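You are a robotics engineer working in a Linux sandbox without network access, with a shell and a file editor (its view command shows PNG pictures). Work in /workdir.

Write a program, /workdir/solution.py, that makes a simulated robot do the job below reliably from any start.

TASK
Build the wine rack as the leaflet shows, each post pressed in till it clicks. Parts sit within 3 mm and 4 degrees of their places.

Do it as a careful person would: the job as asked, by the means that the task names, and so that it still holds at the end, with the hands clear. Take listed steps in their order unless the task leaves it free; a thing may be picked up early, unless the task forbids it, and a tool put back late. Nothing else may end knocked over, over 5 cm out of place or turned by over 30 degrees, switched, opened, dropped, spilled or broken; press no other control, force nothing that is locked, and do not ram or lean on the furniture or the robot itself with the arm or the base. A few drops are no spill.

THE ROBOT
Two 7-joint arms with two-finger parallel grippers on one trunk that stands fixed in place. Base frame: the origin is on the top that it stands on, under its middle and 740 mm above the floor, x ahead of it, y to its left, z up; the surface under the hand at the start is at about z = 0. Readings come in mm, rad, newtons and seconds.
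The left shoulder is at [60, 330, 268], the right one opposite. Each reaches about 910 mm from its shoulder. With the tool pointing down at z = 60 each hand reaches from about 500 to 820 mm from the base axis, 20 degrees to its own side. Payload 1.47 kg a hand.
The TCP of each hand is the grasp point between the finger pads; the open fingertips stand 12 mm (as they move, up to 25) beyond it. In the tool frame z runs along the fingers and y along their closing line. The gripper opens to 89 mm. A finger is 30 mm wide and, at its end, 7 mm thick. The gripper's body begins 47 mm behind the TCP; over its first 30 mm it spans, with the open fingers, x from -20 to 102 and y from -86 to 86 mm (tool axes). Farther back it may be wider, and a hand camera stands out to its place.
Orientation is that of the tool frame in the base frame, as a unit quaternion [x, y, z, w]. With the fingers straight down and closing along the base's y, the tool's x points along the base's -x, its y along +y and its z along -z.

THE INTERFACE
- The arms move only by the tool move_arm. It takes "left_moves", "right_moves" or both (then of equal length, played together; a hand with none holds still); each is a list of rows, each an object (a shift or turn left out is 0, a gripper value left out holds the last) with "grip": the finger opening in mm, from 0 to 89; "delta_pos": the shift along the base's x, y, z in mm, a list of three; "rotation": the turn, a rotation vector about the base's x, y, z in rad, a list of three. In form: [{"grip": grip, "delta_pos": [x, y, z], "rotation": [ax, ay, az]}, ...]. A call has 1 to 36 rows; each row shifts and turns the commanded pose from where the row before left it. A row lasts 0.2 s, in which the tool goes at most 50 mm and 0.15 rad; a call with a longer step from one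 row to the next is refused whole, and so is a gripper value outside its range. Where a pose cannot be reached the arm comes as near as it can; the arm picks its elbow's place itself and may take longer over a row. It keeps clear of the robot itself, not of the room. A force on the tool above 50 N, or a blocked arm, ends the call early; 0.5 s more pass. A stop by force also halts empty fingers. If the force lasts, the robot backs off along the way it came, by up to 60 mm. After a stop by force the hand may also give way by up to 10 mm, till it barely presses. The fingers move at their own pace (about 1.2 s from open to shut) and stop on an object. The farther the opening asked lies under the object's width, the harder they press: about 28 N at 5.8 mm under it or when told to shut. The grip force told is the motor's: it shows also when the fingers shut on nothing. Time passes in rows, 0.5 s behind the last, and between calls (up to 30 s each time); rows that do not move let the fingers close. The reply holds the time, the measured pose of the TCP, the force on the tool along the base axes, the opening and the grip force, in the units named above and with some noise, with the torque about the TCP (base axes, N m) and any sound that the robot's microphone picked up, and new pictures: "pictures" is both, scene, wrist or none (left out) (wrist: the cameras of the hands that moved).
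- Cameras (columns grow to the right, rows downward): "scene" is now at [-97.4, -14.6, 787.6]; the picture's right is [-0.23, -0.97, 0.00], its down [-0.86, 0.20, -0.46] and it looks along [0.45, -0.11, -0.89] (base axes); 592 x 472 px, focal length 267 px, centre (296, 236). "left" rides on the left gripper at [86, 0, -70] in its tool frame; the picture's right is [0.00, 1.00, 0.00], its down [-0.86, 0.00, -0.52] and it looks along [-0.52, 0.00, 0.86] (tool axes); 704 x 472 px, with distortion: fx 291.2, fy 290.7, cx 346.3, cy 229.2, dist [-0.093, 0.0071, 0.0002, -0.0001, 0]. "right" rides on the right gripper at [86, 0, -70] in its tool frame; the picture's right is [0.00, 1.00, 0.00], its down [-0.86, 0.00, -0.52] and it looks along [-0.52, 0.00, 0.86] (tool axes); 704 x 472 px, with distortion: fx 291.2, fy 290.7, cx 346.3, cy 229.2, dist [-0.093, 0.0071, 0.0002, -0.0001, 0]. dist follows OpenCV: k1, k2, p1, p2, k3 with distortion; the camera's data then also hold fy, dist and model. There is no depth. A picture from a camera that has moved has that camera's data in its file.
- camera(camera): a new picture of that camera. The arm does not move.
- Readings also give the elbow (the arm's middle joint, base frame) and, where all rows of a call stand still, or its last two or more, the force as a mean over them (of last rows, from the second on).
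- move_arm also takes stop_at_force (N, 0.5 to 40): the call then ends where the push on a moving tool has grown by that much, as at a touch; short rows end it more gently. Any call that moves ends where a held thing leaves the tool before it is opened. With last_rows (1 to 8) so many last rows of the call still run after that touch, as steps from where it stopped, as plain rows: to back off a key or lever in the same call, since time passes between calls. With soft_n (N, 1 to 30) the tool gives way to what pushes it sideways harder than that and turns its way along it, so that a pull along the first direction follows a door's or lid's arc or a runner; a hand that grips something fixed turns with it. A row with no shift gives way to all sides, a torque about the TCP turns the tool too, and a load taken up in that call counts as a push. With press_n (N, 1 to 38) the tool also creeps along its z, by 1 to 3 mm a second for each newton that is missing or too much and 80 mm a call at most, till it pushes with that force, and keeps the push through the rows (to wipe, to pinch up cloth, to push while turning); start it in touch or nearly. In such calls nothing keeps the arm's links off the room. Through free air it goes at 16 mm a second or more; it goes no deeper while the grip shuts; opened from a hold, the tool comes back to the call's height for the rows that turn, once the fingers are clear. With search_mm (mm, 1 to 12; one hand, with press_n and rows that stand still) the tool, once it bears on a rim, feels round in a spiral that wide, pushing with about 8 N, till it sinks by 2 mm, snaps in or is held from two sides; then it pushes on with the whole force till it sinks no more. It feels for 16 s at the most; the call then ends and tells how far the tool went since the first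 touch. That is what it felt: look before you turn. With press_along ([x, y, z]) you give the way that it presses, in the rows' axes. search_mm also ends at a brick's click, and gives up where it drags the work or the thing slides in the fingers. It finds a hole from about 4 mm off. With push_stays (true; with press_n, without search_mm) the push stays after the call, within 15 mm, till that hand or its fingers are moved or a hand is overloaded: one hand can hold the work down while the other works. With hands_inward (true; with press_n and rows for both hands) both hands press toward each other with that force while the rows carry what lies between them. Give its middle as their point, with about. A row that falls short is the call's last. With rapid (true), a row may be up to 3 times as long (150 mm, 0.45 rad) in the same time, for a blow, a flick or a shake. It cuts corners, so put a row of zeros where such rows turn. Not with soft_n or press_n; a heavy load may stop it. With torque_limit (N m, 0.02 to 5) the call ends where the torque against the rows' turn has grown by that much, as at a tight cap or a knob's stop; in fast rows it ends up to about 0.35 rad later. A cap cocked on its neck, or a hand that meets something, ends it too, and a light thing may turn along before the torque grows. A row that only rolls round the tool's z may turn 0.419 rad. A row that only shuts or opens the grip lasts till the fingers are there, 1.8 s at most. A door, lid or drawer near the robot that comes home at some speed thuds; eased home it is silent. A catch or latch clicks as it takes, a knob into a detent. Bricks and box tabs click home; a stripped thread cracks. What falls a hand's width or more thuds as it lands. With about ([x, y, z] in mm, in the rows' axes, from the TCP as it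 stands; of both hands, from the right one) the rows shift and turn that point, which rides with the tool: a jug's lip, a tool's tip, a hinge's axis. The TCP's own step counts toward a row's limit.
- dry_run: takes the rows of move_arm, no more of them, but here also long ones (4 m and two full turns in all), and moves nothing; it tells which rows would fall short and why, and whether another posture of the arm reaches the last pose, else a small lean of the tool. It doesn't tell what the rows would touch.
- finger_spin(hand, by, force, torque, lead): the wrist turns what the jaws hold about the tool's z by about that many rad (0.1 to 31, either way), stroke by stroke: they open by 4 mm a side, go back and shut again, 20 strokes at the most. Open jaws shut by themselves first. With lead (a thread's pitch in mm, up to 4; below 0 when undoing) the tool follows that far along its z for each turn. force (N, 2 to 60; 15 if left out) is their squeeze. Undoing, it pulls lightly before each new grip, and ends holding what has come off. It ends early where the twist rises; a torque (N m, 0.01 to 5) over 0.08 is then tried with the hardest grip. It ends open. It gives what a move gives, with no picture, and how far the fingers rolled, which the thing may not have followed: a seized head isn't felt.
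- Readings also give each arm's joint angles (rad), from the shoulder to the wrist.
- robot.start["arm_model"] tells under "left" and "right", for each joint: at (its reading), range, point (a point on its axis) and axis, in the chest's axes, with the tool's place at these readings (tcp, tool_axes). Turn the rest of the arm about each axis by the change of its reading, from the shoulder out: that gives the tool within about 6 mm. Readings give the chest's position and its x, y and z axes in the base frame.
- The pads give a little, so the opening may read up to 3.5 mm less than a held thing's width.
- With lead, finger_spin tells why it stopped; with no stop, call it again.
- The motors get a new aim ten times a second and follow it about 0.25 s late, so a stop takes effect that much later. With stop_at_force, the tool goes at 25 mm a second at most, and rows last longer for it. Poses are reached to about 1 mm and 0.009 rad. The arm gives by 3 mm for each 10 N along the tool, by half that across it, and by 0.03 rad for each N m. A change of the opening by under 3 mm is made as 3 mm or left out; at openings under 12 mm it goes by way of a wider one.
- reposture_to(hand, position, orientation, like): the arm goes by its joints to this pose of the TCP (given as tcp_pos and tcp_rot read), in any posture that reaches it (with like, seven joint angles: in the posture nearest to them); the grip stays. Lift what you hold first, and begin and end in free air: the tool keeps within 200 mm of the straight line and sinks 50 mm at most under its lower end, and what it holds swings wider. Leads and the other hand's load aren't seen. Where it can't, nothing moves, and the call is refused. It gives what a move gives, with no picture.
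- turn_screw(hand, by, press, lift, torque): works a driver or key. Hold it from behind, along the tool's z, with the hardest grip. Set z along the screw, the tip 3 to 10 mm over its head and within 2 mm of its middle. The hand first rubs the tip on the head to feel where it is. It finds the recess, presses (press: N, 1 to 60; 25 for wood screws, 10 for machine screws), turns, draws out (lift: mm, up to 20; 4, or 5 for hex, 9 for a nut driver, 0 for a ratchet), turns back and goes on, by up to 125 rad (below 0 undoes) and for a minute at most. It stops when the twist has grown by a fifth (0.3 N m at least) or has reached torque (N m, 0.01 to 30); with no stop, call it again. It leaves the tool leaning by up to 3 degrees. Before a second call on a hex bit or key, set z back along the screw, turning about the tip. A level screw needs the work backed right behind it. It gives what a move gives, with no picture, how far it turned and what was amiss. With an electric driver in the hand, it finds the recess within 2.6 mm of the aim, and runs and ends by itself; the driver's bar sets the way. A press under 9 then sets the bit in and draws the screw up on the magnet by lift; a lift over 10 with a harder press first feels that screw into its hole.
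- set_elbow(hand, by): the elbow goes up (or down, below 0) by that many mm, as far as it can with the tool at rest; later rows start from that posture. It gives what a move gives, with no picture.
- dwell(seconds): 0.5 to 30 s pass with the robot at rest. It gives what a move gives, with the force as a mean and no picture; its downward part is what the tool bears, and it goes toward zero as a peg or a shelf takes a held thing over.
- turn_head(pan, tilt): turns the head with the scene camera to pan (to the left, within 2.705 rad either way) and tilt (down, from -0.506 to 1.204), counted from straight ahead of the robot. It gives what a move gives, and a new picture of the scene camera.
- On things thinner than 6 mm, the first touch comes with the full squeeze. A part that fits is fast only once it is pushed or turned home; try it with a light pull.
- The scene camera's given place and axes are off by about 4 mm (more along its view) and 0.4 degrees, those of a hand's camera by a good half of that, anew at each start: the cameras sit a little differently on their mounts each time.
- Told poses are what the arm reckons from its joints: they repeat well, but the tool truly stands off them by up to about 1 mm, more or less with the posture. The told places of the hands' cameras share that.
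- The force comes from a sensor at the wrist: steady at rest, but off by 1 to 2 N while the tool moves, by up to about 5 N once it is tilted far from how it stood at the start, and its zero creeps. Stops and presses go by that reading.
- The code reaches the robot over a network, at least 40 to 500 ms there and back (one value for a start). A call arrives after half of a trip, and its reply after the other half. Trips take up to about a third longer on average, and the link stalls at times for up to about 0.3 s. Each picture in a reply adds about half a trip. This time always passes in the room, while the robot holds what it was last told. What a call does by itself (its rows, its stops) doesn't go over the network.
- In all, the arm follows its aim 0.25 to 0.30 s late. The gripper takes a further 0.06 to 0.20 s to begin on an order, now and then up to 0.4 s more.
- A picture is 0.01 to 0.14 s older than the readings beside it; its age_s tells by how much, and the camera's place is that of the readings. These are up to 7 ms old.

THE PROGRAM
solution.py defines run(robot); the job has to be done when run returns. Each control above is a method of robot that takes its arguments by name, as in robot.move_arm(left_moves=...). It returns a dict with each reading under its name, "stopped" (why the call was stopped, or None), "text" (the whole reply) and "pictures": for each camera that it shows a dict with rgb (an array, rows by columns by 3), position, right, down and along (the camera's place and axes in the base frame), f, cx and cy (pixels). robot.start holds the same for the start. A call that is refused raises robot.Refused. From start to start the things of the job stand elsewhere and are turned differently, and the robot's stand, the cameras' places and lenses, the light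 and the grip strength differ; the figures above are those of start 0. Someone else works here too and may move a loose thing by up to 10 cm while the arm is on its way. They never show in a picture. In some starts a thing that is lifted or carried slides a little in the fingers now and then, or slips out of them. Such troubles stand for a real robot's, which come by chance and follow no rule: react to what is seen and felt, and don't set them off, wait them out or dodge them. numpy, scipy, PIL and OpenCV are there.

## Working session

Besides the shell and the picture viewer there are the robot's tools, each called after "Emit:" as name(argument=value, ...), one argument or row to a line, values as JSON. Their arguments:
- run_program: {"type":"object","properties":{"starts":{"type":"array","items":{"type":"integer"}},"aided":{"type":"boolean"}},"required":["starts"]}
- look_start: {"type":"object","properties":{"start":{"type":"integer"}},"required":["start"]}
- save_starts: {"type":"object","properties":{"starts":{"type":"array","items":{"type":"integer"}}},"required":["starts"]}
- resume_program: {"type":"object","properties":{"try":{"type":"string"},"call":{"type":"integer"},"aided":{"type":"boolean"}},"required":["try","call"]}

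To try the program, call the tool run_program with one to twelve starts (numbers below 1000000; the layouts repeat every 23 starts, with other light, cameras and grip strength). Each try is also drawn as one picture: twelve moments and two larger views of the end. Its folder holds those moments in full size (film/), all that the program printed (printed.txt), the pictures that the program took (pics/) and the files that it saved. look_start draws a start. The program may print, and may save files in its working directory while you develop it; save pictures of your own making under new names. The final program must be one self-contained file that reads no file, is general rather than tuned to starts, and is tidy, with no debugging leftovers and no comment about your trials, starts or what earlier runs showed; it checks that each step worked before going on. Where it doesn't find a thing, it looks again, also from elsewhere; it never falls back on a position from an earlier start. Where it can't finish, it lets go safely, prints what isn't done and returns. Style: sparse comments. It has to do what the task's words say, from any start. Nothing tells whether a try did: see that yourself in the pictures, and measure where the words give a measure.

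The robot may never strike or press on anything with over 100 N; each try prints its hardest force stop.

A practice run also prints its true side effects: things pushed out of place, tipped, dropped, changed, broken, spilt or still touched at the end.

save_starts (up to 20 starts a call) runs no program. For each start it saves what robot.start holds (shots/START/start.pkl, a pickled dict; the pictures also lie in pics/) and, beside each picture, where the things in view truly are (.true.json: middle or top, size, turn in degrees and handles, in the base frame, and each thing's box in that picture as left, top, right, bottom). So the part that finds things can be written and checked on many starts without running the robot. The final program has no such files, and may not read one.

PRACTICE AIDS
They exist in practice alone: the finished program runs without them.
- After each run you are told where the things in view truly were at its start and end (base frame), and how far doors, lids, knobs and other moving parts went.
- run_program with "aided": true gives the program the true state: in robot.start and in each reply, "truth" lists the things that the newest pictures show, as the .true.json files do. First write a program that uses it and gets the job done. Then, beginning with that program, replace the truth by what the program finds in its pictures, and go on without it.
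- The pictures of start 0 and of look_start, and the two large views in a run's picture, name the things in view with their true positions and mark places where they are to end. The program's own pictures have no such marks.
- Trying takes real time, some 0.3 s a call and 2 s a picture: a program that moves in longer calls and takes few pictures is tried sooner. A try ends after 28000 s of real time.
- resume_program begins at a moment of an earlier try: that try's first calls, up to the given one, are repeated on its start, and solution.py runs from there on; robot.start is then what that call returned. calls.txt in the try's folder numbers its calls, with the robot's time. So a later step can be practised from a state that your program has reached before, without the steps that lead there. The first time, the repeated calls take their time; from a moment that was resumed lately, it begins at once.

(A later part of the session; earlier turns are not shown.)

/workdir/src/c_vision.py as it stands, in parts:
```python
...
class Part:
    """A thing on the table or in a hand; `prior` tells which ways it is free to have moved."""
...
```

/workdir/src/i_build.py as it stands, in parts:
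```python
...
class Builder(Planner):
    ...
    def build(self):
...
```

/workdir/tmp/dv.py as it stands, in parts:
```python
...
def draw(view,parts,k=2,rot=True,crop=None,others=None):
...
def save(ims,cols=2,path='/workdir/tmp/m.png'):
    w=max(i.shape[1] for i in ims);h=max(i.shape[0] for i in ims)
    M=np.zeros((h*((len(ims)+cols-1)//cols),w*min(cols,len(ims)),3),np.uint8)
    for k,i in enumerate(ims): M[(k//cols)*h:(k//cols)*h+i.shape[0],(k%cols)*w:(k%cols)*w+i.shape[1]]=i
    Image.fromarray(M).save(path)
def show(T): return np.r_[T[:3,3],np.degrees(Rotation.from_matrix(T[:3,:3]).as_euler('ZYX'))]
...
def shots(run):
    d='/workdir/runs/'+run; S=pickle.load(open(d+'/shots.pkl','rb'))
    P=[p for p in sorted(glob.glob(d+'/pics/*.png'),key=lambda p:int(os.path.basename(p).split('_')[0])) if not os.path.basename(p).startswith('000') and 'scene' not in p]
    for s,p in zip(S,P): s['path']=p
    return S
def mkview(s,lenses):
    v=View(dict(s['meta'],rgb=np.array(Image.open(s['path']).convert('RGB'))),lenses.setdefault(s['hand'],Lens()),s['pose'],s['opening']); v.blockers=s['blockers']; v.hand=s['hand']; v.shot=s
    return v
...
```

```bash
cd /workdir && cat > b.sh <<'EOF'
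#!/bin/sh
cd /workdir && python tmp/build.py $1 src/a_geom.py src/b_shapes.py src/c_vision.py src/c_search.py src/d_kin.py src/e_arm.py src/f_rig.py src/g_lookout.py src/h_plan.py src/z_dev.py src/i_build.py && python -m py_compile solution.py && wc -l solution.py
EOF
chmod +x b.sh && ./b.sh && cd tmp && (python p1.py 6 7 8 9 10 11 12 13 14 > o1.txt 2>&1 & python p1.py 15 16 17 18 19 20 21 22 > o2.txt 2>&1; wait); cat o1.txt o2.txt | sed -E 's/[pnbt][LR]\((20|0),-?0°,o44 c[0-9.]+\/[0-9.]+ [0-9]s\) //g'
```

```text
1826 solution.py
6 cpu 9 robot 198 nL(-25,-0°,o44 c2.5/0.4 0s) pL(20,-15°,o44 c1.1/0.7 1s) nL(25,-0°,o44 c3.5/0.4 0s) tR(0,-0°,o44 c1.0/0.7 0s)
7 cpu 1 robot 30 FAIL bottle rail AssertionError() ['    reply = getattr(self.robot, control)(**arguments)', '  File "/workdir/tmp/fake.py", line 20, in move_arm', '    s.t+=.5+.2*len(P); q=s.K[h].follow(q,P)[-1]; assert np.isfinite(q).all() and s.K[h].slack(q)>0', '                                                        ^^^^^^^^^^^^^^^^^^^^^^^^^^^^^^^^^^^^^^^^^^']
8 cpu 8 robot 189 nL(0,-15°,o44 c1.8/1.0 1s) pL(20,-15°,o44 c0.5/1.7 1s) nL(-25,-0°,o44 c2.3/0.5 0s) nL(0,-15°,o44 c2.9/0.3 0s) tR(0,-0°,o44 c2.7/0.7 1s)
9 cpu 17 robot 225 nR(-25,-0°,o44 c2.0/1.0 1s) pR(20,-15°,o44 c1.3/0.6 1s) nR(0,-0°,o35 c2.4/0.5 0s) pL(20,-15°,o44 c1.8/0.6 1s) nL(-25,-0°,o44 c2.4/0.5 0s) bR(0,-0°,o35 c2.6/0.5 1s) tR(-25,0°,o44 c0.6/1.1 5s) RELAY [483. 195. 315.] [25.  0. 20.  0. -0.  0.]
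10 cpu 8 robot 194 bL(0,-0°,o35 c2.2/1.4 1s) pL(20,-15°,o44 c1.0/0.5 1s) pL(20,-15°,o44 c1.5/0.6 1s) nL(-25,-15°,o44 c2.8/0.8 1s) tL(0,-0°,o44 c3.0/0.6 0s)
11 cpu 8 robot 197 nL(-25,-0°,o44 c1.7/0.9 0s) nL(-25,-0°,o44 c3.0/0.6 0s) bR(0,-0°,o35 c2.2/0.5 0s) tR(0,-30°,o44 c0.5/1.1 1s)
12 cpu 7 robot 177 pL(20,-15°,o44 c1.9/0.7 1s) pR(20,-15°,o44 c1.3/1.0 1s) nR(-25,-0°,o35 c2.7/0.6 0s) FAIL top bar AssertionError() ['    reply = getattr(self.robot, control)(**arguments)', '  File "/workdir/tmp/fake.py", line 20, in move_arm', '    s.t+=.5+.2*len(P); q=s.K[h].follow(q,P)[-1]; assert np.isfinite(q).all() and s.K[h].slack(q)>0', '                                                        ^^^^^^^^^^^^^^^^^^^^^^^^^^^^^^^^^^^^^^^^^^']
13 cpu 25 robot 242 pR(20,-15°,o44 c1.3/0.8 1s) pR(20,-15°,o44 c1.9/0.5 1s) nL(-25,-15°,o44 c1.9/0.9 1s) tR(-25,0°,o40 c0.7/0.7 5s) RELAY [311. 268. 214.] [25.  0. 20.  0. -0.  0.] tL(-25,0°,o44 c0.7/0.6 5s) RELAY [ 254. -261.  197.] [25.  0. 20.  0. -0.  0.]
14 cpu 15 robot 206 bL(0,-0°,o35 c2.1/1.0 0s) nL(0,-15°,o44 c2.4/0.5 0s) bL(25,-0°,o44 c2.5/0.5 0s) tR(-25,0°,o44 c1.4/0.8 7s) RELAY [ 443. -225.  283.] [25.  0. 20.  0. -0.  0.]
15 cpu 12 robot 193 nL(-25,-0°,o29 c3.7/0.9 2s) pL(20,-15°,o44 c1.4/0.8 1s) nL(-25,-0°,o44 c2.9/0.4 0s) pL(20,-15°,o44 c0.8/0.6 1s) nL(0,-15°,o44 c2.0/0.4 0s) bR(0,-15°,o44 c2.7/0.9 2s) tL(0,-0°,o44 c2.9/0.7 0s)
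16 cpu 10 robot 197 pR(20,-15°,o44 c1.5/0.6 1s) nR(0,15°,o44 c2.7/0.5 1s) bR(-25,-0°,o35 c3.3/0.6 0s) pL(20,-15°,o44 c1.1/0.4 0s) bL(25,-0°,o44 c2.7/0.6 0s) tR(0,-0°,o44 c1.5/0.8 0s)
17 cpu 7 robot 200 nL(-25,-15°,o44 c1.5/1.0 1s) pL(20,-15°,o44 c0.4/1.7 1s) nL(0,-15°,o35 c2.8/0.5 0s) tL(0,-0°,o44 c2.9/0.7 0s)
18 cpu 8 robot 184 bR(-25,-0°,o44 c1.5/1.3 0s) bR(-25,-30°,o44 c3.0/0.4 2s) tR(0,-0°,o44 c0.7/0.6 0s)
19 cpu 12 robot 198 nL(-25,-0°,o44 c1.6/1.1 0s) bL(0,-0°,o35 c2.4/1.0 0s) pR(20,-30°,o44 c1.7/0.6 2s) pL(20,-15°,o44 c2.0/0.7 2s) nL(-25,-15°,o44 c3.1/0.4 1s) tR(0,-0°,o44 c2.8/0.8 1s)
20 cpu 9 robot 207 pL(20,-15°,o44 c1.9/0.5 1s) nL(-25,-0°,o29 c3.1/0.6 0s) bL(25,-0°,o44 c2.0/0.9 0s) pR(20,-15°,o44 c1.8/0.5 1s) bR(0,-15°,o44 c2.0/0.7 0s) tL(0,-0°,o44 c1.9/0.6 1s)
21 cpu 7 robot 196 nR(25,-0°,o44 c1.5/1.0 0s) bR(-25,-0°,o44 c2.8/0.4 0s) tR(0,-0°,o44 c1.4/1.3 0s)
22 cpu 11 robot 205 bL(25,-0°,o44 c1.9/0.3 0s) nL(-55,-30°,o44 c3.8/0.6 4s) bL(0,-0°,o29 c3.1/0.3 0s) tR(0,-0°,o29 c3.2/0.6 1s)
```

Emit:
run_program(
  starts=[4,2],
)

```text
start 4: the program ran to its end; ended at 535 s after 377 calls; force stops 0; side effects: wj rack neck post3 is still touched; picture: runs/011_start4/film.png
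truly, at the start (base frame, mm): wine rack base middle [338.0, 130.0, 18.0], turned -73.0 degrees; neck rail middle [290.0, 331.0, 18.0], turned 3.0 degrees; bottle rail middle [142.0, 119.0, 18.0], turned 76.0 degrees; neck rail middle [333.0, 382.0, 18.0], turned 3.0 degrees; bottle rail middle [359.0, -123.0, 18.0], turned 4.0 degrees; neck rail middle [208.0, 448.0, 18.0], turned 1.0 degrees; bottle rail middle [136.0, -151.0, 18.0], turned 95.0 degrees; top bar middle [410.0, 668.0, 16.0], turned 99.0 degrees; top bar middle [335.0, -373.0, 16.0], turned 99.0 degrees; rack post middle [245.0, 535.0, 51.0], turned -90.0 degrees; rack post middle [310.0, 535.0, 51.0], turned -90.0 degrees; rack post middle [245.0, -215.0, 51.0], turned -90.0 degrees; rack post middle [310.0, -215.0, 51.0], turned -90.0 degrees; rack post middle [375.0, 535.0, 51.0], turned -90.0 degrees; rack post middle [440.0, 535.0, 51.0], turned -90.0 degrees; rack post middle [375.0, -215.0, 51.0], turned -90.0 degrees
truly, at the end (base frame, mm): wine rack base middle [338.0, 130.0, 18.0], turned -73.0 degrees; neck rail middle [399.0, 150.0, 142.0], turned 107.0 degrees; bottle rail middle [142.0, 119.0, 18.0], turned 76.0 degrees; neck rail middle [399.0, 149.0, 40.0], turned -73.0 degrees; bottle rail middle [277.0, 110.0, 142.0], turned 107.0 degrees; neck rail middle [208.0, 448.0, 18.0], turned 1.0 degrees; bottle rail middle [276.0, 111.0, 40.0], turned -73.0 degrees; top bar middle [410.0, 668.0, 16.0], turned 99.0 degrees; top bar middle [335.0, -373.0, 16.0], turned 99.0 degrees; rack post middle [431.0, 45.0, 193.0], turned 178.0 degrees; rack post middle [379.0, 208.0, 171.0], turned -165.0 degrees; rack post middle [432.0, 44.0, 91.0], turned -48.0 degrees; rack post middle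 [244.0, 216.0, 91.0], turned -41.0 degrees; rack post middle [309.0, 3.0, 337.0], turned -175.0 degrees; rack post middle [440.0, 535.0, 51.0], turned -90.0 degrees; rack post middle [309.0, 5.0, 91.0], turned -148.0 degrees
there is no room for the fingers at the bottle rail
the rack is not where it was
the rack is not where it was
the rack is not where it was
the rack is not where it was

start 2: the program ran to its end; ended at 442 s after 326 calls; force stops 0; side effects: wj rack neck post4 is still touched; picture: runs/011_start2/film.png
truly, at the start (base frame, mm): wine rack base middle [238.0, -95.0, 18.0], turned -26.0 degrees; neck rail middle [595.0, -12.0, 18.0], turned 34.0 degrees; bottle rail middle [349.0, -280.0, 18.0], turned -8.0 degrees; neck rail middle [319.0, 180.0, 18.0], turned 155.0 degrees; bottle rail middle [349.0, -356.0, 18.0], turned -1.0 degrees; neck rail middle [365.0, 440.0, 18.0], turned 9.0 degrees; bottle rail middle [301.0, -409.0, 18.0], turned -2.0 degrees; top bar middle [546.0, 265.0, 16.0], turned 114.0 degrees; top bar middle [430.0, -624.0, 16.0], turned 115.0 degrees; rack post middle [245.0, 285.0, 51.0], turned -90.0 degrees; rack post middle [310.0, 285.0, 51.0], turned -90.0 degrees; rack post middle [245.0, -465.0, 51.0], turned -90.0 degrees; rack post middle [310.0, -465.0, 51.0], turned -90.0 degrees; rack post middle [375.0, 285.0, 51.0], turned -90.0 degrees; rack post middle [440.0, 285.0, 51.0], turned -90.0 degrees; rack post middle [375.0, -465.0, 51.0], turned -90.0 degrees
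truly, at the end (base frame, mm): wine rack base middle [238.0, -96.0, 18.0], turned -26.0 degrees; neck rail middle [267.0, -38.0, 142.0], turned -26.0 degrees; bottle rail middle [209.0, -155.0, 142.0], turned -26.0 degrees; neck rail middle [267.0, -38.0, 40.0], turned 154.0 degrees; bottle rail middle [210.0, -155.0, 40.0], turned -26.0 degrees; neck rail middle [365.0, 440.0, 18.0], turned 9.0 degrees; bottle rail middle [301.0, -409.0, 18.0], turned -2.0 degrees; top bar middle [546.0, 265.0, 16.0], turned 114.0 degrees; top bar middle [430.0, -624.0, 16.0], turned 115.0 degrees; rack post middle [245.0, 285.0, 51.0], turned -90.0 degrees; rack post middle [310.0, 285.0, 51.0], turned -90.0 degrees; rack post middle [111.0, -107.0, 91.0], turned -9.0 degrees; rack post middle [309.0, -203.0, 91.0], turned -26.0 degrees; rack post middle [366.0, -86.0, 193.0], turned -122.0 degrees; rack post middle [167.0, 10.0, 331.0], turned -131.0 degrees; rack post middle [168.0, 11.0, 91.0], turned 1.0 degrees
the rack is not where it was
the rack is not where it was
the rack is not where it was
the rack is not where it was
```

```bash
cd /workdir && grep -v "^   #\|identify" runs/011_start4/trace.txt | cut -c1-220
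```

```text
   leaflet [ 536.04 -160.76    0.      1.41    0.      0.  ] 0.78
STEP 1 neck rail call 35
  pick left [333.07 382.02  18.01   3.21   0.    -0.  ] grasp [-25.   0.  13.   0.  -0.   0.] 44.0 2.31
    confirm neck rail [332.97 381.78  18.01   3.14   0.    -0.  ] [-0.1  -0.24  0.  ] 0.93 0.93 161.0
    confirm neck rail [290.02 330.39  18.01   2.95   0.     0.  ] [-0.18 -0.2   0.  ] 0.93 0.93 212.0
    confirm neck rail [332.74 381.53  18.01   3.16   0.    -0.  ] [-0.23 -0.25  0.  ] 0.88 0.88 133.5
    in hand [ 0.7   0.4   0.27 -0.27  0.6  -0.17] 0.84 67.5 0.84
    in hand [-0.02  0.08 -0.2   0.07  0.14  0.01] 0.87 69.0 0.87
    rack [ 0.09  0.29 -0.  ] -0.06 0.91 90.0
    in hand [-0.04  0.02  0.01 -0.    0.04  0.04] 0.85 69.0 0.85
    rack [ 0.13  0.04 -0.  ] -0.23 0.86 65.0
    above [  0.09  -0.54 -17.35  -0.04   0.04   0.14] [-0.2 -0.2 -1.2]
    touch [ -0.03  -0.29 -12.85  -0.04   0.2    0.11] [-0.2  0.4  0.3] []
    search [-1.23  0.1   0.47  0.13  0.88 -0.23] [-0.7  0.   0.5] [] ['the left tool went since the first touch: [-1.0, 1.2, -13.4]', 'stopped in row 3 (left hand): it sank and bears again, or is held from two sides; the
    press 12 [-1.18 -0.09  0.47 -0.04  0.95 -0.33] [-0.5  0.   0.7] []
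    rack [-0.25  0.11  0.  ] 0.3 0.9 274.5
    placed [-0.12 -0.07  0.64 -0.05  0.24  0.1 ] 0.93 159.0
STEP 2 bottle rail call 70
  pick left [ 135.3  -151.24   18.     94.54   -0.      0.  ] grasp [ 0.  0. 20.  0. -0.  0.] 44.0 2.48
    confirm post [ 245.07 -215.33   50.99 -174.71   -0.     -0.  ] [ 0.32 -0.1  -0.  ] 0.92 0.92 101.0
    confirm bottle rail [ 359.16 -123.55   18.      3.75   -0.      0.  ] [ 0.49 -0.2   0.  ] 0.94 0.94 202.5
    confirm bottle rail [ 135.71 -151.4    18.     94.47   -0.      0.  ] [ 0.41 -0.16 -0.  ] 0.95 0.95 188.5
    confirm bottle rail [ 359.87 -123.6    18.      3.81   -0.      0.  ] [ 0.71 -0.05  0.  ] 0.95 0.95 126.5
    confirm bottle rail [ 136.14 -151.61   18.     94.47   -0.      0.  ] [ 0.44 -0.21  0.  ] 0.91 0.91 163.0
STEP 2 bottle rail call 78
  pick left [ 136.14 -151.61   18.     94.47   -0.      0.  ] grasp [-25.   0.  13.   0.  -0.   0.] 44.0 2.18
    confirm bottle rail [ 359.24 -123.58   18.      3.77   -0.      0.  ] [-0.63  0.02  0.  ] 0.95 0.95 208.5
    confirm bottle rail [ 135.77 -151.43   18.     94.48    0.      0.  ] [-0.37  0.19  0.  ] 0.96 0.96 169.0
    confirm bottle rail [ 359.68 -123.66   18.      3.82   -0.      0.  ] [ 0.44 -0.09  0.  ] 0.94 0.94 139.5
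    confirm bottle rail [ 135.99 -151.7    18.01   94.49    0.      0.  ] [ 0.22 -0.27  0.  ] 0.9 0.9 149.5
    in hand [ 0.11  0.56  0.21 -0.14 -0.09 -0.03] 0.92 77.0 0.92
    in hand [ 0.    0.12 -0.09  0.04  0.1   0.06] 0.95 78.5 0.95
    rack [-0.13  0.07  0.  ] 0.06 0.85 222.5
    in hand [-0.06  0.04  0.    0.03  0.05  0.04] 0.88 78.5 0.88
    rack [0.06 0.13 0.  ] -0.0 0.77 150.0
    above [ -1.32   0.33 -16.36   0.03   0.34   0.29] [-0.2 -0.3 -1.1]
    touch [ 0.65  0.11 -0.06  0.03 -0.28 -0.03] [-0.7  1.1  1.5] []
    press 12 [ 0.65  0.11  0.04  0.03 -0.28 -0.03] [-0.7  0.6  1.6] []
    rack [ 0.03 -0.39 -0.01] 0.03 0.83 442.0
    placed [-0.28 -0.2  -0.05 -0.09  0.11 -0.48] 0.82 175.0
STEP 3 post call 106
  pick left [ 245.07 -215.33   50.99 -174.71   -0.     -0.  ] grasp [ 0.  0. 20.  0. -0.  0.] 44.0 0.55
    confirm post [ 374.47 -214.58   50.99 -169.28    0.     -0.  ] [-0.29  0.67 -0.  ] 0.91 0.91 102.0
    confirm post [ 309.48 -214.51   50.99  171.63    0.     -0.  ] [-0.22  0.75 -0.  ] 0.89 0.89 102.0
    confirm post [ 244.47 -214.47   50.99 -177.67    0.     -0.  ] [-0.59  0.86 -0.  ] 0.89 0.75 101.0
    confirm bottle rail [ 358.55 -122.85   18.      3.71   -0.      0.  ] [-1.13  0.81 -0.  ] 0.89 0.89 201.5
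    confirm post [ 374.44 -214.61   50.99 -171.13    0.      0.  ] [-0.02 -0.04 -0.  ] 0.92 0.92 102.0
    confirm post [ 309.43 -214.55   50.99  176.56    0.     -0.  ] [-0.05 -0.04 -0.  ] 0.92 0.92 100.0
    confirm post [ 244.35 -214.41   50.99 -177.67    0.     -0.  ] [-0.13  0.06  0.  ] 0.84 0.75 102.0
    confirm bottle rail [ 358.38 -122.83   18.      3.71   -0.      0.  ] [-0.17  0.02 -0.  ] 0.91 0.91 195.5
    in hand [-0.35  0.64  0.34 -0.   -0.26 -0.2 ] 0.77 75.0 0.77
    in hand [ 0.78  0.15 -0.55  0.    0.71  0.09] 0.84 86.0 0.84
    rack [ 0.4  0.2 -0. ] -0.08 0.9 309.5
    bearer 1 [0.28 0.3  0.  ] 0.97 72.0
    in hand [ 0.09  0.   -0.13  0.    0.2   0.  ] 0.79 91.0 0.79
    rack [-0.14 -0.39 -0.  ] 0.06 0.86 315.0
    bearer 1 [-0.18 -0.    0.  ] 0.86 90.0
    above [  0.32   0.1  -17.17  -0.03   0.01  -0.22] [ 0.1  0.  -0.3]
    touch [-0.44  0.09 -0.66 -0.03 -0.01  0.2 ] [-0.5  0.2  1. ] []
    press 15 [-0.3   0.34  0.64 -0.03  0.15  0.17] [-0.9  0.6 -1.6] ['snap']
    rack [ 0.15 -0.52 -0.01] -0.02 0.83 512.5
    placed [-0.74 -0.12  1.58  0.   -0.44 -0.46] 0.84 102.0
STEP 4 post call 132
  pick left [ 439.75 -215.15   51.   -164.77    0.     -0.  ] grasp [ 0.  0. 20.  0. -0.  0.] 44.0 1.0
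    confirm post [ 439.73 -214.7    51.   -166.73    0.      0.  ] [-0.02  0.45 -0.  ] 0.89 0.75 101.0
    confirm post [ 374.83 -214.69   50.99 -171.08    0.      0.  ] [ 0.39 -0.07  0.  ] 0.93 0.75 101.0
    confirm post [ 309.84 -214.57   50.99  176.55    0.     -0.  ] [ 0.41 -0.02 -0.  ] 0.91 0.91 101.0
    confirm bottle rail [ 358.71 -122.9    18.      3.63   -0.      0.  ] [ 0.33 -0.07 -0.  ] 0.94 0.94 237.5
    confirm post [ 439.76 -214.48   51.   -167.88    0.      0.  ] [ 0.03  0.23 -0.  ] 0.9 0.9 100.0
    confirm post [ 374.8  -214.4    50.99 -165.27    0.      0.  ] [-0.03  0.29  0.  ] 0.86 0.75 101.0
    confirm post [ 309.68 -214.19   50.99  163.47   -0.      0.  ] [-0.16  0.39  0.  ] 0.87 0.87 99.0
    confirm bottle rail [ 358.64 -122.58   18.      3.62   -0.      0.  ] [-0.07  0.32 -0.  ] 0.95 0.95 206.0
    in hand [ 1.41  0.67 -0.97  0.    0.73 -0.35] 0.79 84.0 0.79
    in hand [-0.25  0.07  0.2  -0.   -0.15  0.04] 0.81 87.0 0.81
    rack [-0.55  0.01 -0.01] -0.08 0.87 266.5
    bearer 1 [-0.21 -0.09  0.  ] 0.96 101.0
    in hand [ 0.08  0.07 -0.12 -0.   -0.07  0.11] 0.77 91.0 0.77
    rack [-0.09  0.29 -0.  ] -0.03 0.94 243.5
    bearer 1 [-0.05 -0.03  0.01] 0.92 84.0
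    above [  0.48  -0.04 -17.1   -0.01   0.25  -0.26] [ 0.1 -0.3 -0.1]
    touch [  0.23  -0.15 -12.    -0.01   0.16  -0.33] [-0.5  0.3 -0.5] []
    search [-0.79  0.09  1.31 -0.17  0.51 -0.22] [ 0.1 -0.4  1.1] ['snap'] ['the left tool went since the first touch: [-1.6, 1.2, -13.8]', 'heard: snap', 'stopped in row 3 (left hand): it sank and bears again, or is hel
    rack [ 0.3  -0.22 -0.01] 0.14 0.88 348.0
    placed [ 0.29  0.48 -0.15 -0.   -0.04 -0.19] 0.84 101.0
STEP 5 post call 161
  pick left [ 374.8  -214.4    50.99 -165.27    0.      0.  ] grasp [ 0.  0. 20.  0. -0.  0.] 44.0 0.77
    confirm post [ 374.56 -214.75   50.99 -167.34    0.      0.  ] [-0.25 -0.35 -0.  ] 0.9 0.75 102.0
    confirm post [ 309.66 -214.64   50.99  163.5    -0.      0.  ] [-0.02 -0.45  0.  ] 0.93 0.75 99.0
    confirm bottle rail [ 358.61 -123.02   18.      3.67    0.      0.  ] [-0.03 -0.44 -0.  ] 0.93 0.93 262.5
    confirm post [ 374.85 -214.46   50.99 -167.37    0.      0.  ] [0.29 0.29 0.  ] 0.88 0.88 100.0
    confirm post [ 309.78 -214.38   50.99  148.07   -0.      0.  ] [0.12 0.26 0.  ] 0.88 0.75 98.0
    confirm bottle rail [ 358.7  -122.74   18.      3.65    0.      0.  ] [ 0.1   0.28 -0.  ] 0.95 0.95 232.5
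    in hand [ 0.97  0.65 -0.7   0.    0.76 -0.29] 0.73 79.0 0.73
    in hand [-0.19  0.1   0.22 -0.   -0.15 -0.1 ] 0.78 88.0 0.78
    rack [ 1.14  0.49 -0.  ] -0.06 0.82 546.0
    bearer 2 [0.12 0.04 0.02] 0.88 268.5
    in hand [ 0.04 -0.02 -0.1   0.    0.18  0.04] 0.82 87.0 0.82
    rack [-0.02  0.15 -0.01] 0.01 0.8 432.5
    bearer 2 [0.09 0.04 0.01] 0.88 208.0
    above [  0.91   0.23 -17.58  -0.11   0.13   0.14] [ 0.  -0.1  0. ]
    touch [-1.31 -0.33  0.45 -0.11  0.14  0.02] [-0.3 -0.2  0.6] []
    press 15 [-1.21 -0.35  0.45 -0.11  0.03  0.01] [0.1 0.  0.7] []
    press 25 [-2.48 -0.68  3.17 -0.23 -0.09 -0.  ] [-3.5  5.5 18.9] []
    press 33 [-4.   -0.56 16.09 -0.34 -0.33  0.08] [-1.1  5.9 20.9] []
    rack [-0.28 -0.91  0.01] 0.04 0.82 597.0
    placed [-0.31 -0.18  0.59 -0.    0.35 -0.17] 0.84 100.0
STEP 6 post call 190
  pick left [ 309.78 -214.38   50.99  148.07   -0.      0.  ] grasp [ 0.  0. 20.  0. -0.  0.] 44.0 0.44
    confirm post [ 310.4  -215.02   50.99  151.1    -0.      0.  ] [ 0.62 -0.64 -0.  ] 0.9 0.9 103.0
    confirm bottle rail [ 359.34 -123.18   18.      3.69    0.      0.  ] [ 0.64 -0.44 -0.  ] 0.95 0.95 135.5
    confirm post [ 310.78 -214.88   50.99  153.53    0.      0.  ] [ 0.38  0.14 -0.  ] 0.88 0.88 101.0
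    confirm bottle rail [ 359.66 -123.04   18.      3.72    0.      0.  ] [ 0.32  0.14 -0.  ] 0.94 0.94 222.5
    in hand [-0.17  0.65  0.26 -0.   -0.11 -0.27] 0.81 74.0 0.81
    in hand [-0.5   0.02  0.4  -0.   -0.48  0.08] 0.77 72.0 0.77
    rack [-0.37  0.47  0.  ] 0.01 0.84 590.5
    bearer 2 [0.01 0.02 0.  ] 0.9 226.0
    in hand [ 0.63  0.03 -0.41  0.    1.05  0.01] 0.8 73.0 0.8
    rack [0.07 0.27 0.  ] -0.01 0.81 503.5
    bearer 2 [0.02 0.03 0.01] 0.84 214.5
    above [ -0.13  -0.   -16.65  -0.17   0.22   0.08] [-0.1 -0.2  0.2]
    touch [-0.14  0.43 -0.05  0.28 -0.25  0.03] [-0.4  0.1  0.5] []
    press 15 [-0.44  0.03 -0.05  0.28 -0.25  0.03] [ 0.  -0.3  0.5] []
    press 25 [-1.12 -0.09  2.05  0.28 -0.48  0.07] [-5.8  5.4 21.5] []
    press 33 [-2.09 -0.35 16.26  0.28 -0.59  0.08] [-1.5  7.8 20.2] []
    rack [ 0.04 -0.33 -0.  ] 0.04 0.85 759.5
    placed [ 0.04 -0.04  0.58 -0.    0.03  0.01] 0.86 101.0
STEP 7 neck rail call 221
  pick left [290.02 330.39  18.01   2.95   0.     0.  ] grasp [25.  0. 13.  0. -0.  0.] 44.0 3.2
    confirm neck rail [208.48 448.35  18.01   0.56  -0.     0.  ] [0.5  0.72 0.  ] 0.98 0.98 143.0
    confirm neck rail [290.73 331.19  18.01   2.95   0.     0.  ] [ 0.7   0.81 -0.  ] 0.96 0.96 151.0
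    confirm neck rail [208.8  448.44  18.01   0.57  -0.     0.  ] [ 0.32  0.09 -0.  ] 0.97 0.97 134.0
    confirm neck rail [291.02 331.41  18.01   2.95   0.01   0.  ] [ 0.29  0.22 -0.  ] 0.92 0.92 145.0
    in hand [-0.47  0.57  0.62 -0.14  0.39 -0.14] 0.95 78.0 0.95
    in hand [-0.04  0.05 -0.01  0.02  0.01  0.08] 0.85 78.0 0.85
    rack [-0.75 -0.39 -0.  ] -0.01 0.87 314.5
    bearer 3 [0. 0. 0.] 0.0 0
    bearer 4 [0. 0. 0.] 0.0 0
    in hand [0.01 0.04 0.01 0.03 0.   0.06] 0.86 78.0 0.86
    rack [ 0.08  0.23 -0.  ] 0.01 0.89 292.0
    bearer 3 [0. 0. 0.] 0.0 0
    bearer 4 [0. 0. 0.] 0.0 0
    above [ -0.28   0.23 -16.52  -0.21  -0.2    0.01] [ 0.  -0.6 -1. ]
    touch [ 0.13 -0.41 -0.22 -0.21  0.12 -0.03] [-0.3 -0.3  0.6] []
    press 12 [ 0.07 -0.22 -0.22 -0.21  0.05  0.06] [-0.4 -0.2  0.9] []
    rack [-0.04  0.01  0.  ] 0.08 0.86 498.0
    placed [-0.02  0.27  0.89  0.17  0.39 -0.01] 0.93 149.0
STEP 8 bottle rail call 249
  pick left [ 359.66 -123.04   18.      3.72    0.      0.  ] grasp [ 0.  0. 13.  0. -0.  0.] 44.0 1.2
    confirm bottle rail [ 359.37 -122.64   18.      3.69    0.      0.  ] [-0.29  0.4  -0.  ] 0.97 0.97 174.5
    confirm bottle rail [ 359.49 -122.49   18.      3.7     0.      0.  ] [0.12 0.15 0.  ] 0.96 0.96 167.5
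    in hand [-0.13  0.7   0.17 -0.18  0.07 -0.09] 0.95 80.0 0.95
    in hand [-0.01  0.05  0.06  0.05 -0.04 -0.01] 0.96 80.0 0.96
    rack [ 0.32 -0.06  0.  ] 0.03 0.89 535.5
    bearer 5 [0. 0. 0.] 0.0 0
    bearer 6 [0. 0. 0.] 0.0 0
    in hand [-0.01  0.02 -0.02  0.01  0.03  0.02] 0.97 80.0 0.97
    rack [-0.39 -0.24 -0.  ] -0.13 0.87 413.5
    bearer 5 [0. 0. 0.] 0.0 0
    bearer 6 [0. 0. 0.] 0.0 0
    above [ -0.05  -0.31 -17.36   0.09   0.03   0.08] [-0.1 -0.3 -0.3]
    touch [ 0.56 -0.57 -0.36  0.09  0.1  -0.01] [-0.5 -0.1  1.1] []
    press 12 [ 0.31 -0.44 -0.26  0.09  0.   -0.08] [-0.4 -0.1  1.1] []
    rack [ 0.43  0.03 -0.01] 0.08 0.85 739.0
    placed [-0.07 -0.52 -0.2  -0.14  0.   -0.33] 0.79 171.0
STEP 9 post call 278
  pick left [244.91 534.46  50.98  18.7   -0.    -0.  ] grasp [ 0.  0. 20.  0. -0.  0.] 44.0 1.43
    confirm post [245.1  534.39  50.98  17.32  -0.    -0.  ] [ 0.19 -0.07 -0.  ] 0.94 0.94 101.0
    confirm post [309.91 534.22  50.98  -6.13  -0.    -0.  ] [-0.02 -0.2   0.  ] 0.96 0.75 88.0
    confirm neck rail [208.07 447.58  18.01   0.49  -0.     0.  ] [-0.73 -0.86  0.  ] 0.97 0.97 219.0
    confirm post [244.81 534.07  50.98  17.97  -0.    -0.  ] [-0.28 -0.32 -0.  ] 0.91 0.91 101.0
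    confirm post [309.79 533.96  50.98  -7.24  -0.    -0.  ] [-0.12 -0.26  0.  ] 0.91 0.75 94.0
    confirm neck rail [207.89 447.12  18.01   0.54  -0.     0.  ] [-0.18 -0.45  0.  ] 0.95 0.95 199.5
    in hand [ 0.3   0.63 -0.58  0.    0.45 -0.06] 0.85 77.0 0.85
    in hand [-0.22  0.08  0.22 -0.   -0.3   0.1 ] 0.85 74.0 0.85
    rack [ 0.26 -0.13 -0.  ] -0.06 0.85 671.5
    bearer 7 [-0.15  0.27  0.  ] 0.97 67.0
    in hand [ 0.07  0.02 -0.08 -0.    0.18 -0.01] 0.79 74.0 0.79
    rack [ 0.02  0.16 -0.  ] -0.01 0.84 663.0
    bearer 7 [-0.3  -0.06  0.  ] 0.88 86.5
    above [ -0.39  -1.32 -16.77   0.34   0.38   0.05] [-0.4 -0.6  0.6]
    touch [ 0.17  0.2  -0.87 -0.24 -0.28 -0.02] [-0.6  0.1  1.6] []
    press 15 [ 1.11 -0.46  0.03 -0.24 -0.1   0.12] [-2.8  2.5 15.2] ['snap']
    rack [ 0.07 -0.48 -0.01] -0.08 0.84 775.5
    placed [ 0.57  0.09 -0.25 -0.   -0.09 -0.12] 0.82 101.0
STEP 10 post call 307
  pick left [309.79 533.96  50.98  -7.24  -0.    -0.  ] grasp [ 0.  0. 20.  0. -0.  0.] 44.0 0.62
    confirm post [309.46 534.18  50.98  -8.94  -0.    -0.  ] [-0.33  0.22 -0.  ] 0.92 0.92 103.0
    confirm post [374.33 534.17  50.98   6.31  -0.    -0.  ] [-0.54 -0.31  0.  ] 0.97 0.75 84.0
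    confirm neck rail [207.52 447.26  18.01   0.61  -0.     0.  ] [-0.38  0.14  0.  ] 0.89 0.89 160.0
    confirm post [309.86 534.34  50.98  -7.92  -0.    -0.  ] [ 0.4   0.15 -0.  ] 0.88 0.88 101.0
    confirm post [374.61 534.32  50.98  13.34  -0.    -0.  ] [0.28 0.15 0.  ] 0.94 0.75 88.0
    confirm neck rail [207.84 447.51  18.02   0.58  -0.     0.  ] [0.32 0.25 0.  ] 0.91 0.91 159.5
    in hand [ 0.41  0.66 -0.08  0.    0.32 -0.26] 0.81 74.0 0.81
    in hand [-0.02  0.05  0.07  0.    0.08  0.05] 0.86 73.0 0.86
    rack [-0.41 -0.28 -0.01] -0.24 0.77 440.5
    bearer 7 [-0.29 -0.24 -0.  ] 0.97 101.0
    in hand [ 0.29  0.01 -0.36  0.    0.27 -0.  ] 0.78 77.0 0.78
    rack [ 2.02  0.4  -0.  ] -0.17 0.56 421.5
    bearer 7 [ 0.25  0.01 -0.  ] 0.26 85.0
    above [  0.07  -0.06 -17.49   0.25  -0.2    0.02] [-0.2 -0.1  0.3]
    touch [ -0.03  -0.25 -11.49   0.09  -0.2    0.02] [-0.7 -0.4  1.1] []
    search [ 0.53 -2.88 -9.88 -1.06  0.26  0.36] [-0.2 -1.1  8.6] [] ['the left tool went since the first touch: [0.9, 0.1, -1.5]']
    press 15 [ 1.1  -4.85 -9.69  0.09  0.49  0.82] [ 0.  -0.5 19.3] []
    press 25 [ 3.45 -6.1   0.14  0.09  0.7   1.12] [ 0.3 -2.9 23.1] []
    press 33 [ 3.66 -7.19 10.6   0.09  0.58  1.46] [-0.1 -2.1 28.5] []
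    rack [ 3.8   2.72 -0.  ] 0.31 0.31 523.5
    placed [ 5.05  3.94 -2.61 -0.04 -1.43  2.37] 0.28 92.0
STEP 11 post call 341
  pick left [374.61 534.32  50.98  13.34  -0.    -0.  ] grasp [ 0.  0. 20.  0. -0.  0.] 44.0 0.89
    confirm post [374.57 534.13  50.98  10.67  -0.    -0.  ] [-0.03 -0.19 -0.  ] 0.93 0.93 102.0
    confirm post [439.47 533.97  50.99  -6.4   -0.    -0.  ] [-0.37 -0.38  0.  ] 0.97 0.75 84.0
    confirm neck rail [207.49 447.48  18.02   0.57  -0.     0.  ] [-0.35 -0.03  0.  ] 0.92 0.92 216.0
    confirm post [374.83 534.08  50.98   8.88  -0.    -0.  ] [ 0.26 -0.05 -0.  ] 0.89 0.89 101.0
    confirm post [439.61 533.89  50.99  -7.46  -0.    -0.  ] [ 0.14 -0.08  0.  ] 0.94 0.75 88.0
    confirm neck rail [207.75 447.44  18.02   0.52  -0.     0.  ] [ 0.26 -0.03  0.  ] 0.93 0.93 110.0
    in hand [ 0.92  0.66 -1.02  0.    0.13 -0.19] 0.81 74.0 0.81
    in hand [ 0.1   0.07 -0.08  0.    0.26  0.05] 0.83 75.0 0.83
    rack [-7.33 -3.66 -0.  ] 0.0 0.46 762.0
STEP 11 post call 365
    in hand [-0.24  0.01  0.15 -0.   -0.27  0.05] 0.83 74.0 0.83
    rack [-7.42 -3.33 -0.  ] 0.07 0.44 752.5
STEP 11 post call 369
    in hand [ 0.13  0.   -0.08  0.    0.16 -0.03] 0.85 75.0 0.85
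    rack [-7.27 -3.26 -0.  ] 0.0 0.46 756.5
STEP 11 post call 373
    in hand [-0.39  0.01  0.28 -0.   -0.42  0.03] 0.84 73.0 0.84
    rack [-7.34 -3.34 -0.  ] 0.0 0.45 757.0
```

View /workdir/runs/011_start4/film.png

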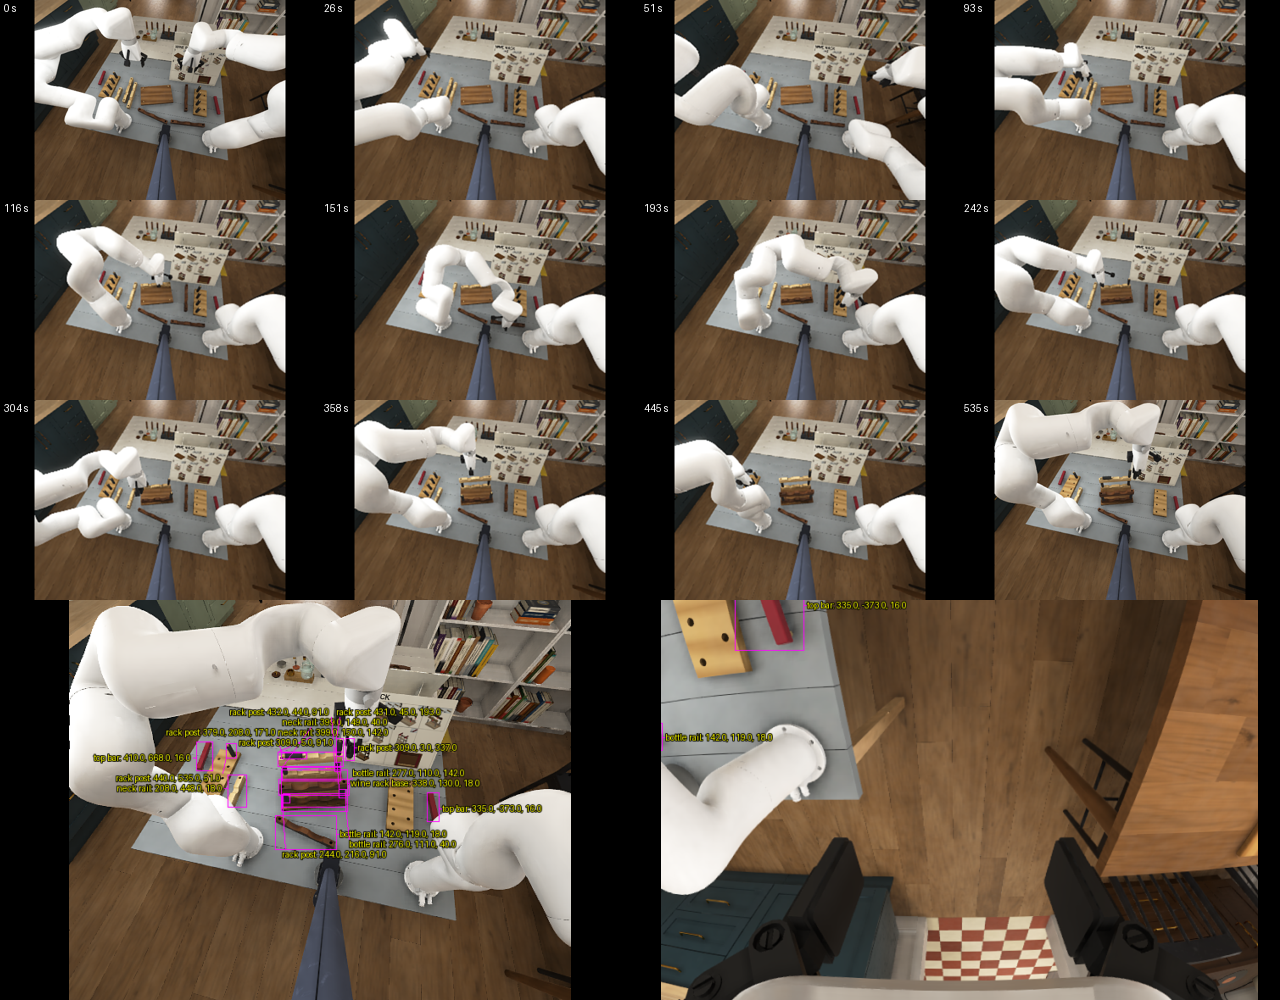

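```bash
cd /workdir && awk '/STEP 5 /,/STEP 6 /' runs/011_start4/trace.txt | grep "^   #" | cut -c1-330 | tail -14;  awk '/STEP 10 /,/STEP 11 /' runs/011_start4/trace.txt | cut -c1-250 | tail -32
cat > tmp/vs.py <<'EOF'
from dv import *
def shotview(run,n):
    S=shots(run); s=min(S,key=lambda s:abs(s['n']-n)); v=mkview(s,{}); v.lens.error=s['error']; return v,s
if __name__=='__main__':
    run=sys.argv[1]; ims=[]; k=float(os.environ.get('K',1))
    for n in sys.argv[2:]:
        v,s=shotview(run,int(n)); P=[Part(k_,p) for k_,p,h in s['parts']]; print(s['n'],s['path'],show(s['pose']))
        im=draw(v,P,k=2,rot=False) if not os.environ.get('RAW') else cv2.resize(np.array(Image.open(s['path']).convert('RGB')),None,fx=2,fy=2,interpolation=cv2.INTER_CUBIC)
        ims.append(cv2.resize(im,None,fx=k/2,fy=k/2,interpolation=cv2.INTER_AREA))
    save(ims,2 if k<=1.2 else 1)
EOF
cd tmp; python -c "
from dv import *
print([s['n'] for s in shots('011_start4')][-16:])"
```

```text
   #173 t=262/227 left 4 rows [ 0.3 -0.1 90.4]   -> [374.8, -214.2, 180.6] F[0.2, -0.1, -0.2] w21.9 
   #175 t=264/230 left rep dq 0.04  -> [306.2, 5.1, 221.5] F[-0.3, -0.1, 0.1] w21.9 
   #176 t=266/230 left 2 rows [ -0.4   0.2 -49.8]   -> [304.9, 5.2, 172.0] F[0.0, -0.3, 0.1] w21.9 
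   #178 t=267/232 left 2 rows [  2.2   0.5 -37.6]   -> [307.1, 5.4, 133.5] F[0.0, 0.0, -0.2] w21.9 
   #180 t=269/233 left 1 rows [-0.   0.5 -5. ]   -> [307.3, 6.3, 129.0] F[-0.1, -0.4, 0.0] w21.9 
   #181 t=270/234 left 1 rows [-0.2 -0.4 -0.5]   -> [307.6, 5.4, 129.1] F[0.0, -0.2, -0.1] w21.9 
   #182 t=271/235 left 1 rows [-0.5  0.5 -0.6]   -> [307.5, 5.6, 128.1] F[-0.1, -0.5, 0.0] w21.9 
   #183 t=272/236 left 1 rows [-0.4  0.3  0.4]   -> [306.0, 6.3, 129.1] F[0.0, -0.1, 0.0] w21.9 
   #184 t=274/239 left 7 rows [  1.1  -0.4 -20.6]  {'stop_at_force': 6} -> [308.3, 5.3, 111.1] F[-0.3, -0.2, 0.6] w21.9 ["stopped in row 7 (left hand): the force on the tool changed by as much as was asked; the commanded pose now lies on the row's line, as far along as the tool got"]
   #185 t=276/242 left 4 rows [ 0.  0. -8.]  {'stop_at_force': 15} -> [308.2, 5.3, 111.1] F[0.1, 0.0, 0.7] w21.9 ["stopped in row 4 (left hand): the force on the tool changed by as much as was asked; the commanded pose now lies on the row's line, as far along as the tool got"]
   #186 t=278/245 left 6 rows [  0.    0.  -11.3]  {'stop_at_force': 25} -> [309.4, 4.7, 108.4] F[-3.5, 5.5, 18.9] w21.9 
   #187 t=280/248 left 7 rows [  0.   0. -14.]  {'stop_at_force': 33} -> [311.1, 4.5, 95.5] F[-1.1, 5.9, 20.9] w21.9 
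   #188 t=282/251 left 1 rows [0 0 0] 44.0  -> [310.9, 4.5, 95.5] F[-0.3, -0.1, 0.2] w43.5 
   #189 t=283/252 left 3 rows [ 0.  0. 90.]   -> [307.9, 5.7, 175.9] F[0.0, -0.7, 0.4] w43.5 
   #322 t=450/384 left 3 rows [ 0.1 -0.1 19.7]   -> [310.1, 534.3, 91.0] F[-0.5, -0.2, 0.2] w21.6 
   #323 t=452/385 left 4 rows [-0.2  0.  90. ]   -> [309.1, 533.7, 181.3] F[-0.1, -0.6, 0.1] w21.6 
    in hand [ 0.41  0.66 -0.08  0.    0.32 -0.26] 0.81 74.0 0.81
   #325 t=454/387 left rep dq 0.01  -> [368.2, 253.7, 323.5] F[-0.1, -0.4, 0.1] w21.6 
   #326 t=455/388 left 3 rows [ -0.4  -0.1 -50.2]   -> [368.7, 254.2, 273.4] F[-0.5, 0.0, 0.2] w21.6 
    in hand [-0.02  0.05  0.07  0.    0.08  0.05] 0.86 73.0 0.86
    rack [-0.41 -0.28 -0.01] -0.24 0.77 440.5
    bearer 7 [-0.29 -0.24 -0.  ] 0.97 101.0
   #328 t=457/390 left 2 rows [ -1.3  -1.1 -36.6]   -> [366.6, 252.6, 236.7] F[-0.4, 0.0, 0.8] w21.6 
    in hand [ 0.29  0.01 -0.36  0.    0.27 -0.  ] 0.78 77.0 0.78
    rack [ 2.02  0.4  -0.  ] -0.17 0.56 421.5
    bearer 7 [ 0.25  0.01 -0.  ] 0.26 85.0
   #330 t=458/391 left 1 rows [ 4.2  1.4 -3.8]   -> [371.2, 254.0, 233.3] F[-0.1, -0.4, 0.2] w21.6 
   #331 t=459/392 left 1 rows [-0.4  0.  -0.4]   -> [370.6, 253.9, 232.0] F[-0.2, -0.4, 0.7] w21.6 
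   #332 t=460/393 left 1 rows [0.2 0.1 0.9]   -> [370.8, 254.1, 233.0] F[-0.5, -0.4, 0.5] w21.6 
   #333 t=461/393 left 1 rows [-0.  -0.1 -0.1]   -> [371.0, 253.8, 233.1] F[-0.2, -0.1, 0.3] w21.6 
    above [  0.07  -0.06 -17.49   0.25  -0.2    0.02] [-0.2 -0.1  0.3]
   #334 t=463/395 left 7 rows [ -0.2   0.2 -20.2]  {'stop_at_force': 6} -> [371.1, 254.0, 227.2] F[-0.7, -0.4, 1.1] w21.6 ["stopped in row 5 (left hand): the force on the tool changed by as much as was asked; the commanded pose now lies on the row's 
    touch [ -0.03  -0.25 -11.49   0.09  -0.2    0.02] [-0.7 -0.4  1.1] []
   #335 t=480/425 left 3 rows [0 0 0]  {'press_n': 15, 'search_mm': 4, 'press_along': [0, 0, -1]} -> [373.7, 254.2, 225.6] F[-0.2, -1.1, 8.6] w21.6 ['the left tool went since the first touch: [0.9, 0.1, -1.5]']
    search [ 0.53 -2.88 -9.88 -1.06  0.26  0.36] [-0.2 -1.1  8.6] [] ['the left tool went since the first touch: [0.9, 0.1, -1.5]']
   #336 t=482/428 left 4 rows [ 0.  0. -8.]  {'stop_at_force': 15} -> [375.7, 254.2, 225.4] F[0.0, -0.5, 19.3] w21.6 
    press 15 [ 1.1  -4.85 -9.69  0.09  0.49  0.82] [ 0.  -0.5 19.3] []
   #337 t=484/431 left 6 rows [  0.    0.  -11.3]  {'stop_at_force': 25} -> [377.5, 252.4, 215.7] F[0.3, -2.9, 23.1] w21.6 
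    press 25 [ 3.45 -6.1   0.14  0.09  0.7   1.12] [ 0.3 -2.9 23.1] []
   #338 t=486/435 left 7 rows [  0.   0. -14.]  {'stop_at_force': 33} -> [378.5, 252.6, 205.4] F[-0.1, -2.1, 28.5] w21.6 
    press 33 [ 3.66 -7.19 10.6   0.09  0.58  1.46] [-0.1 -2.1 28.5] []
   #339 t=489/439 left 1 rows [0 0 0] 44.0  -> [378.0, 252.3, 205.8] F[0.1, -0.8, 2.9] w43.5 
   #340 t=490/440 left 3 rows [ 0.  0. 90.]   -> [370.7, 255.4, 276.6] F[-0.3, -0.5, 0.2] w43.5 
    rack [ 3.8   2.72 -0.  ] 0.31 0.31 523.5
    placed [ 5.05  3.94 -2.61 -0.04 -1.43  2.37] 0.28 92.0
STEP 11 post call 341
[296, 298, 307, 311, 313, 324, 327, 329, 341, 346, 348, 361, 364, 368, 372, 376]
```

```bash
cd /workdir/tmp && python vs.py 011_start4 327 329 341 364
```

```text
327 /workdir/runs/011_start4/pics/365_left.png [368.7  254.2  273.4  -73.33   0.28 179.79]
329 /workdir/runs/011_start4/pics/367_left.png [366.6  252.6  236.7  -73.33   0.28 179.79]
341 /workdir/runs/011_start4/pics/380_left.png [370.7  255.4  276.6  -73.17   0.69 179.77]
364 /workdir/runs/011_start4/pics/404_left.png [ 306.8     2.1   277.8   -73.49    0.32 -179.95]
```

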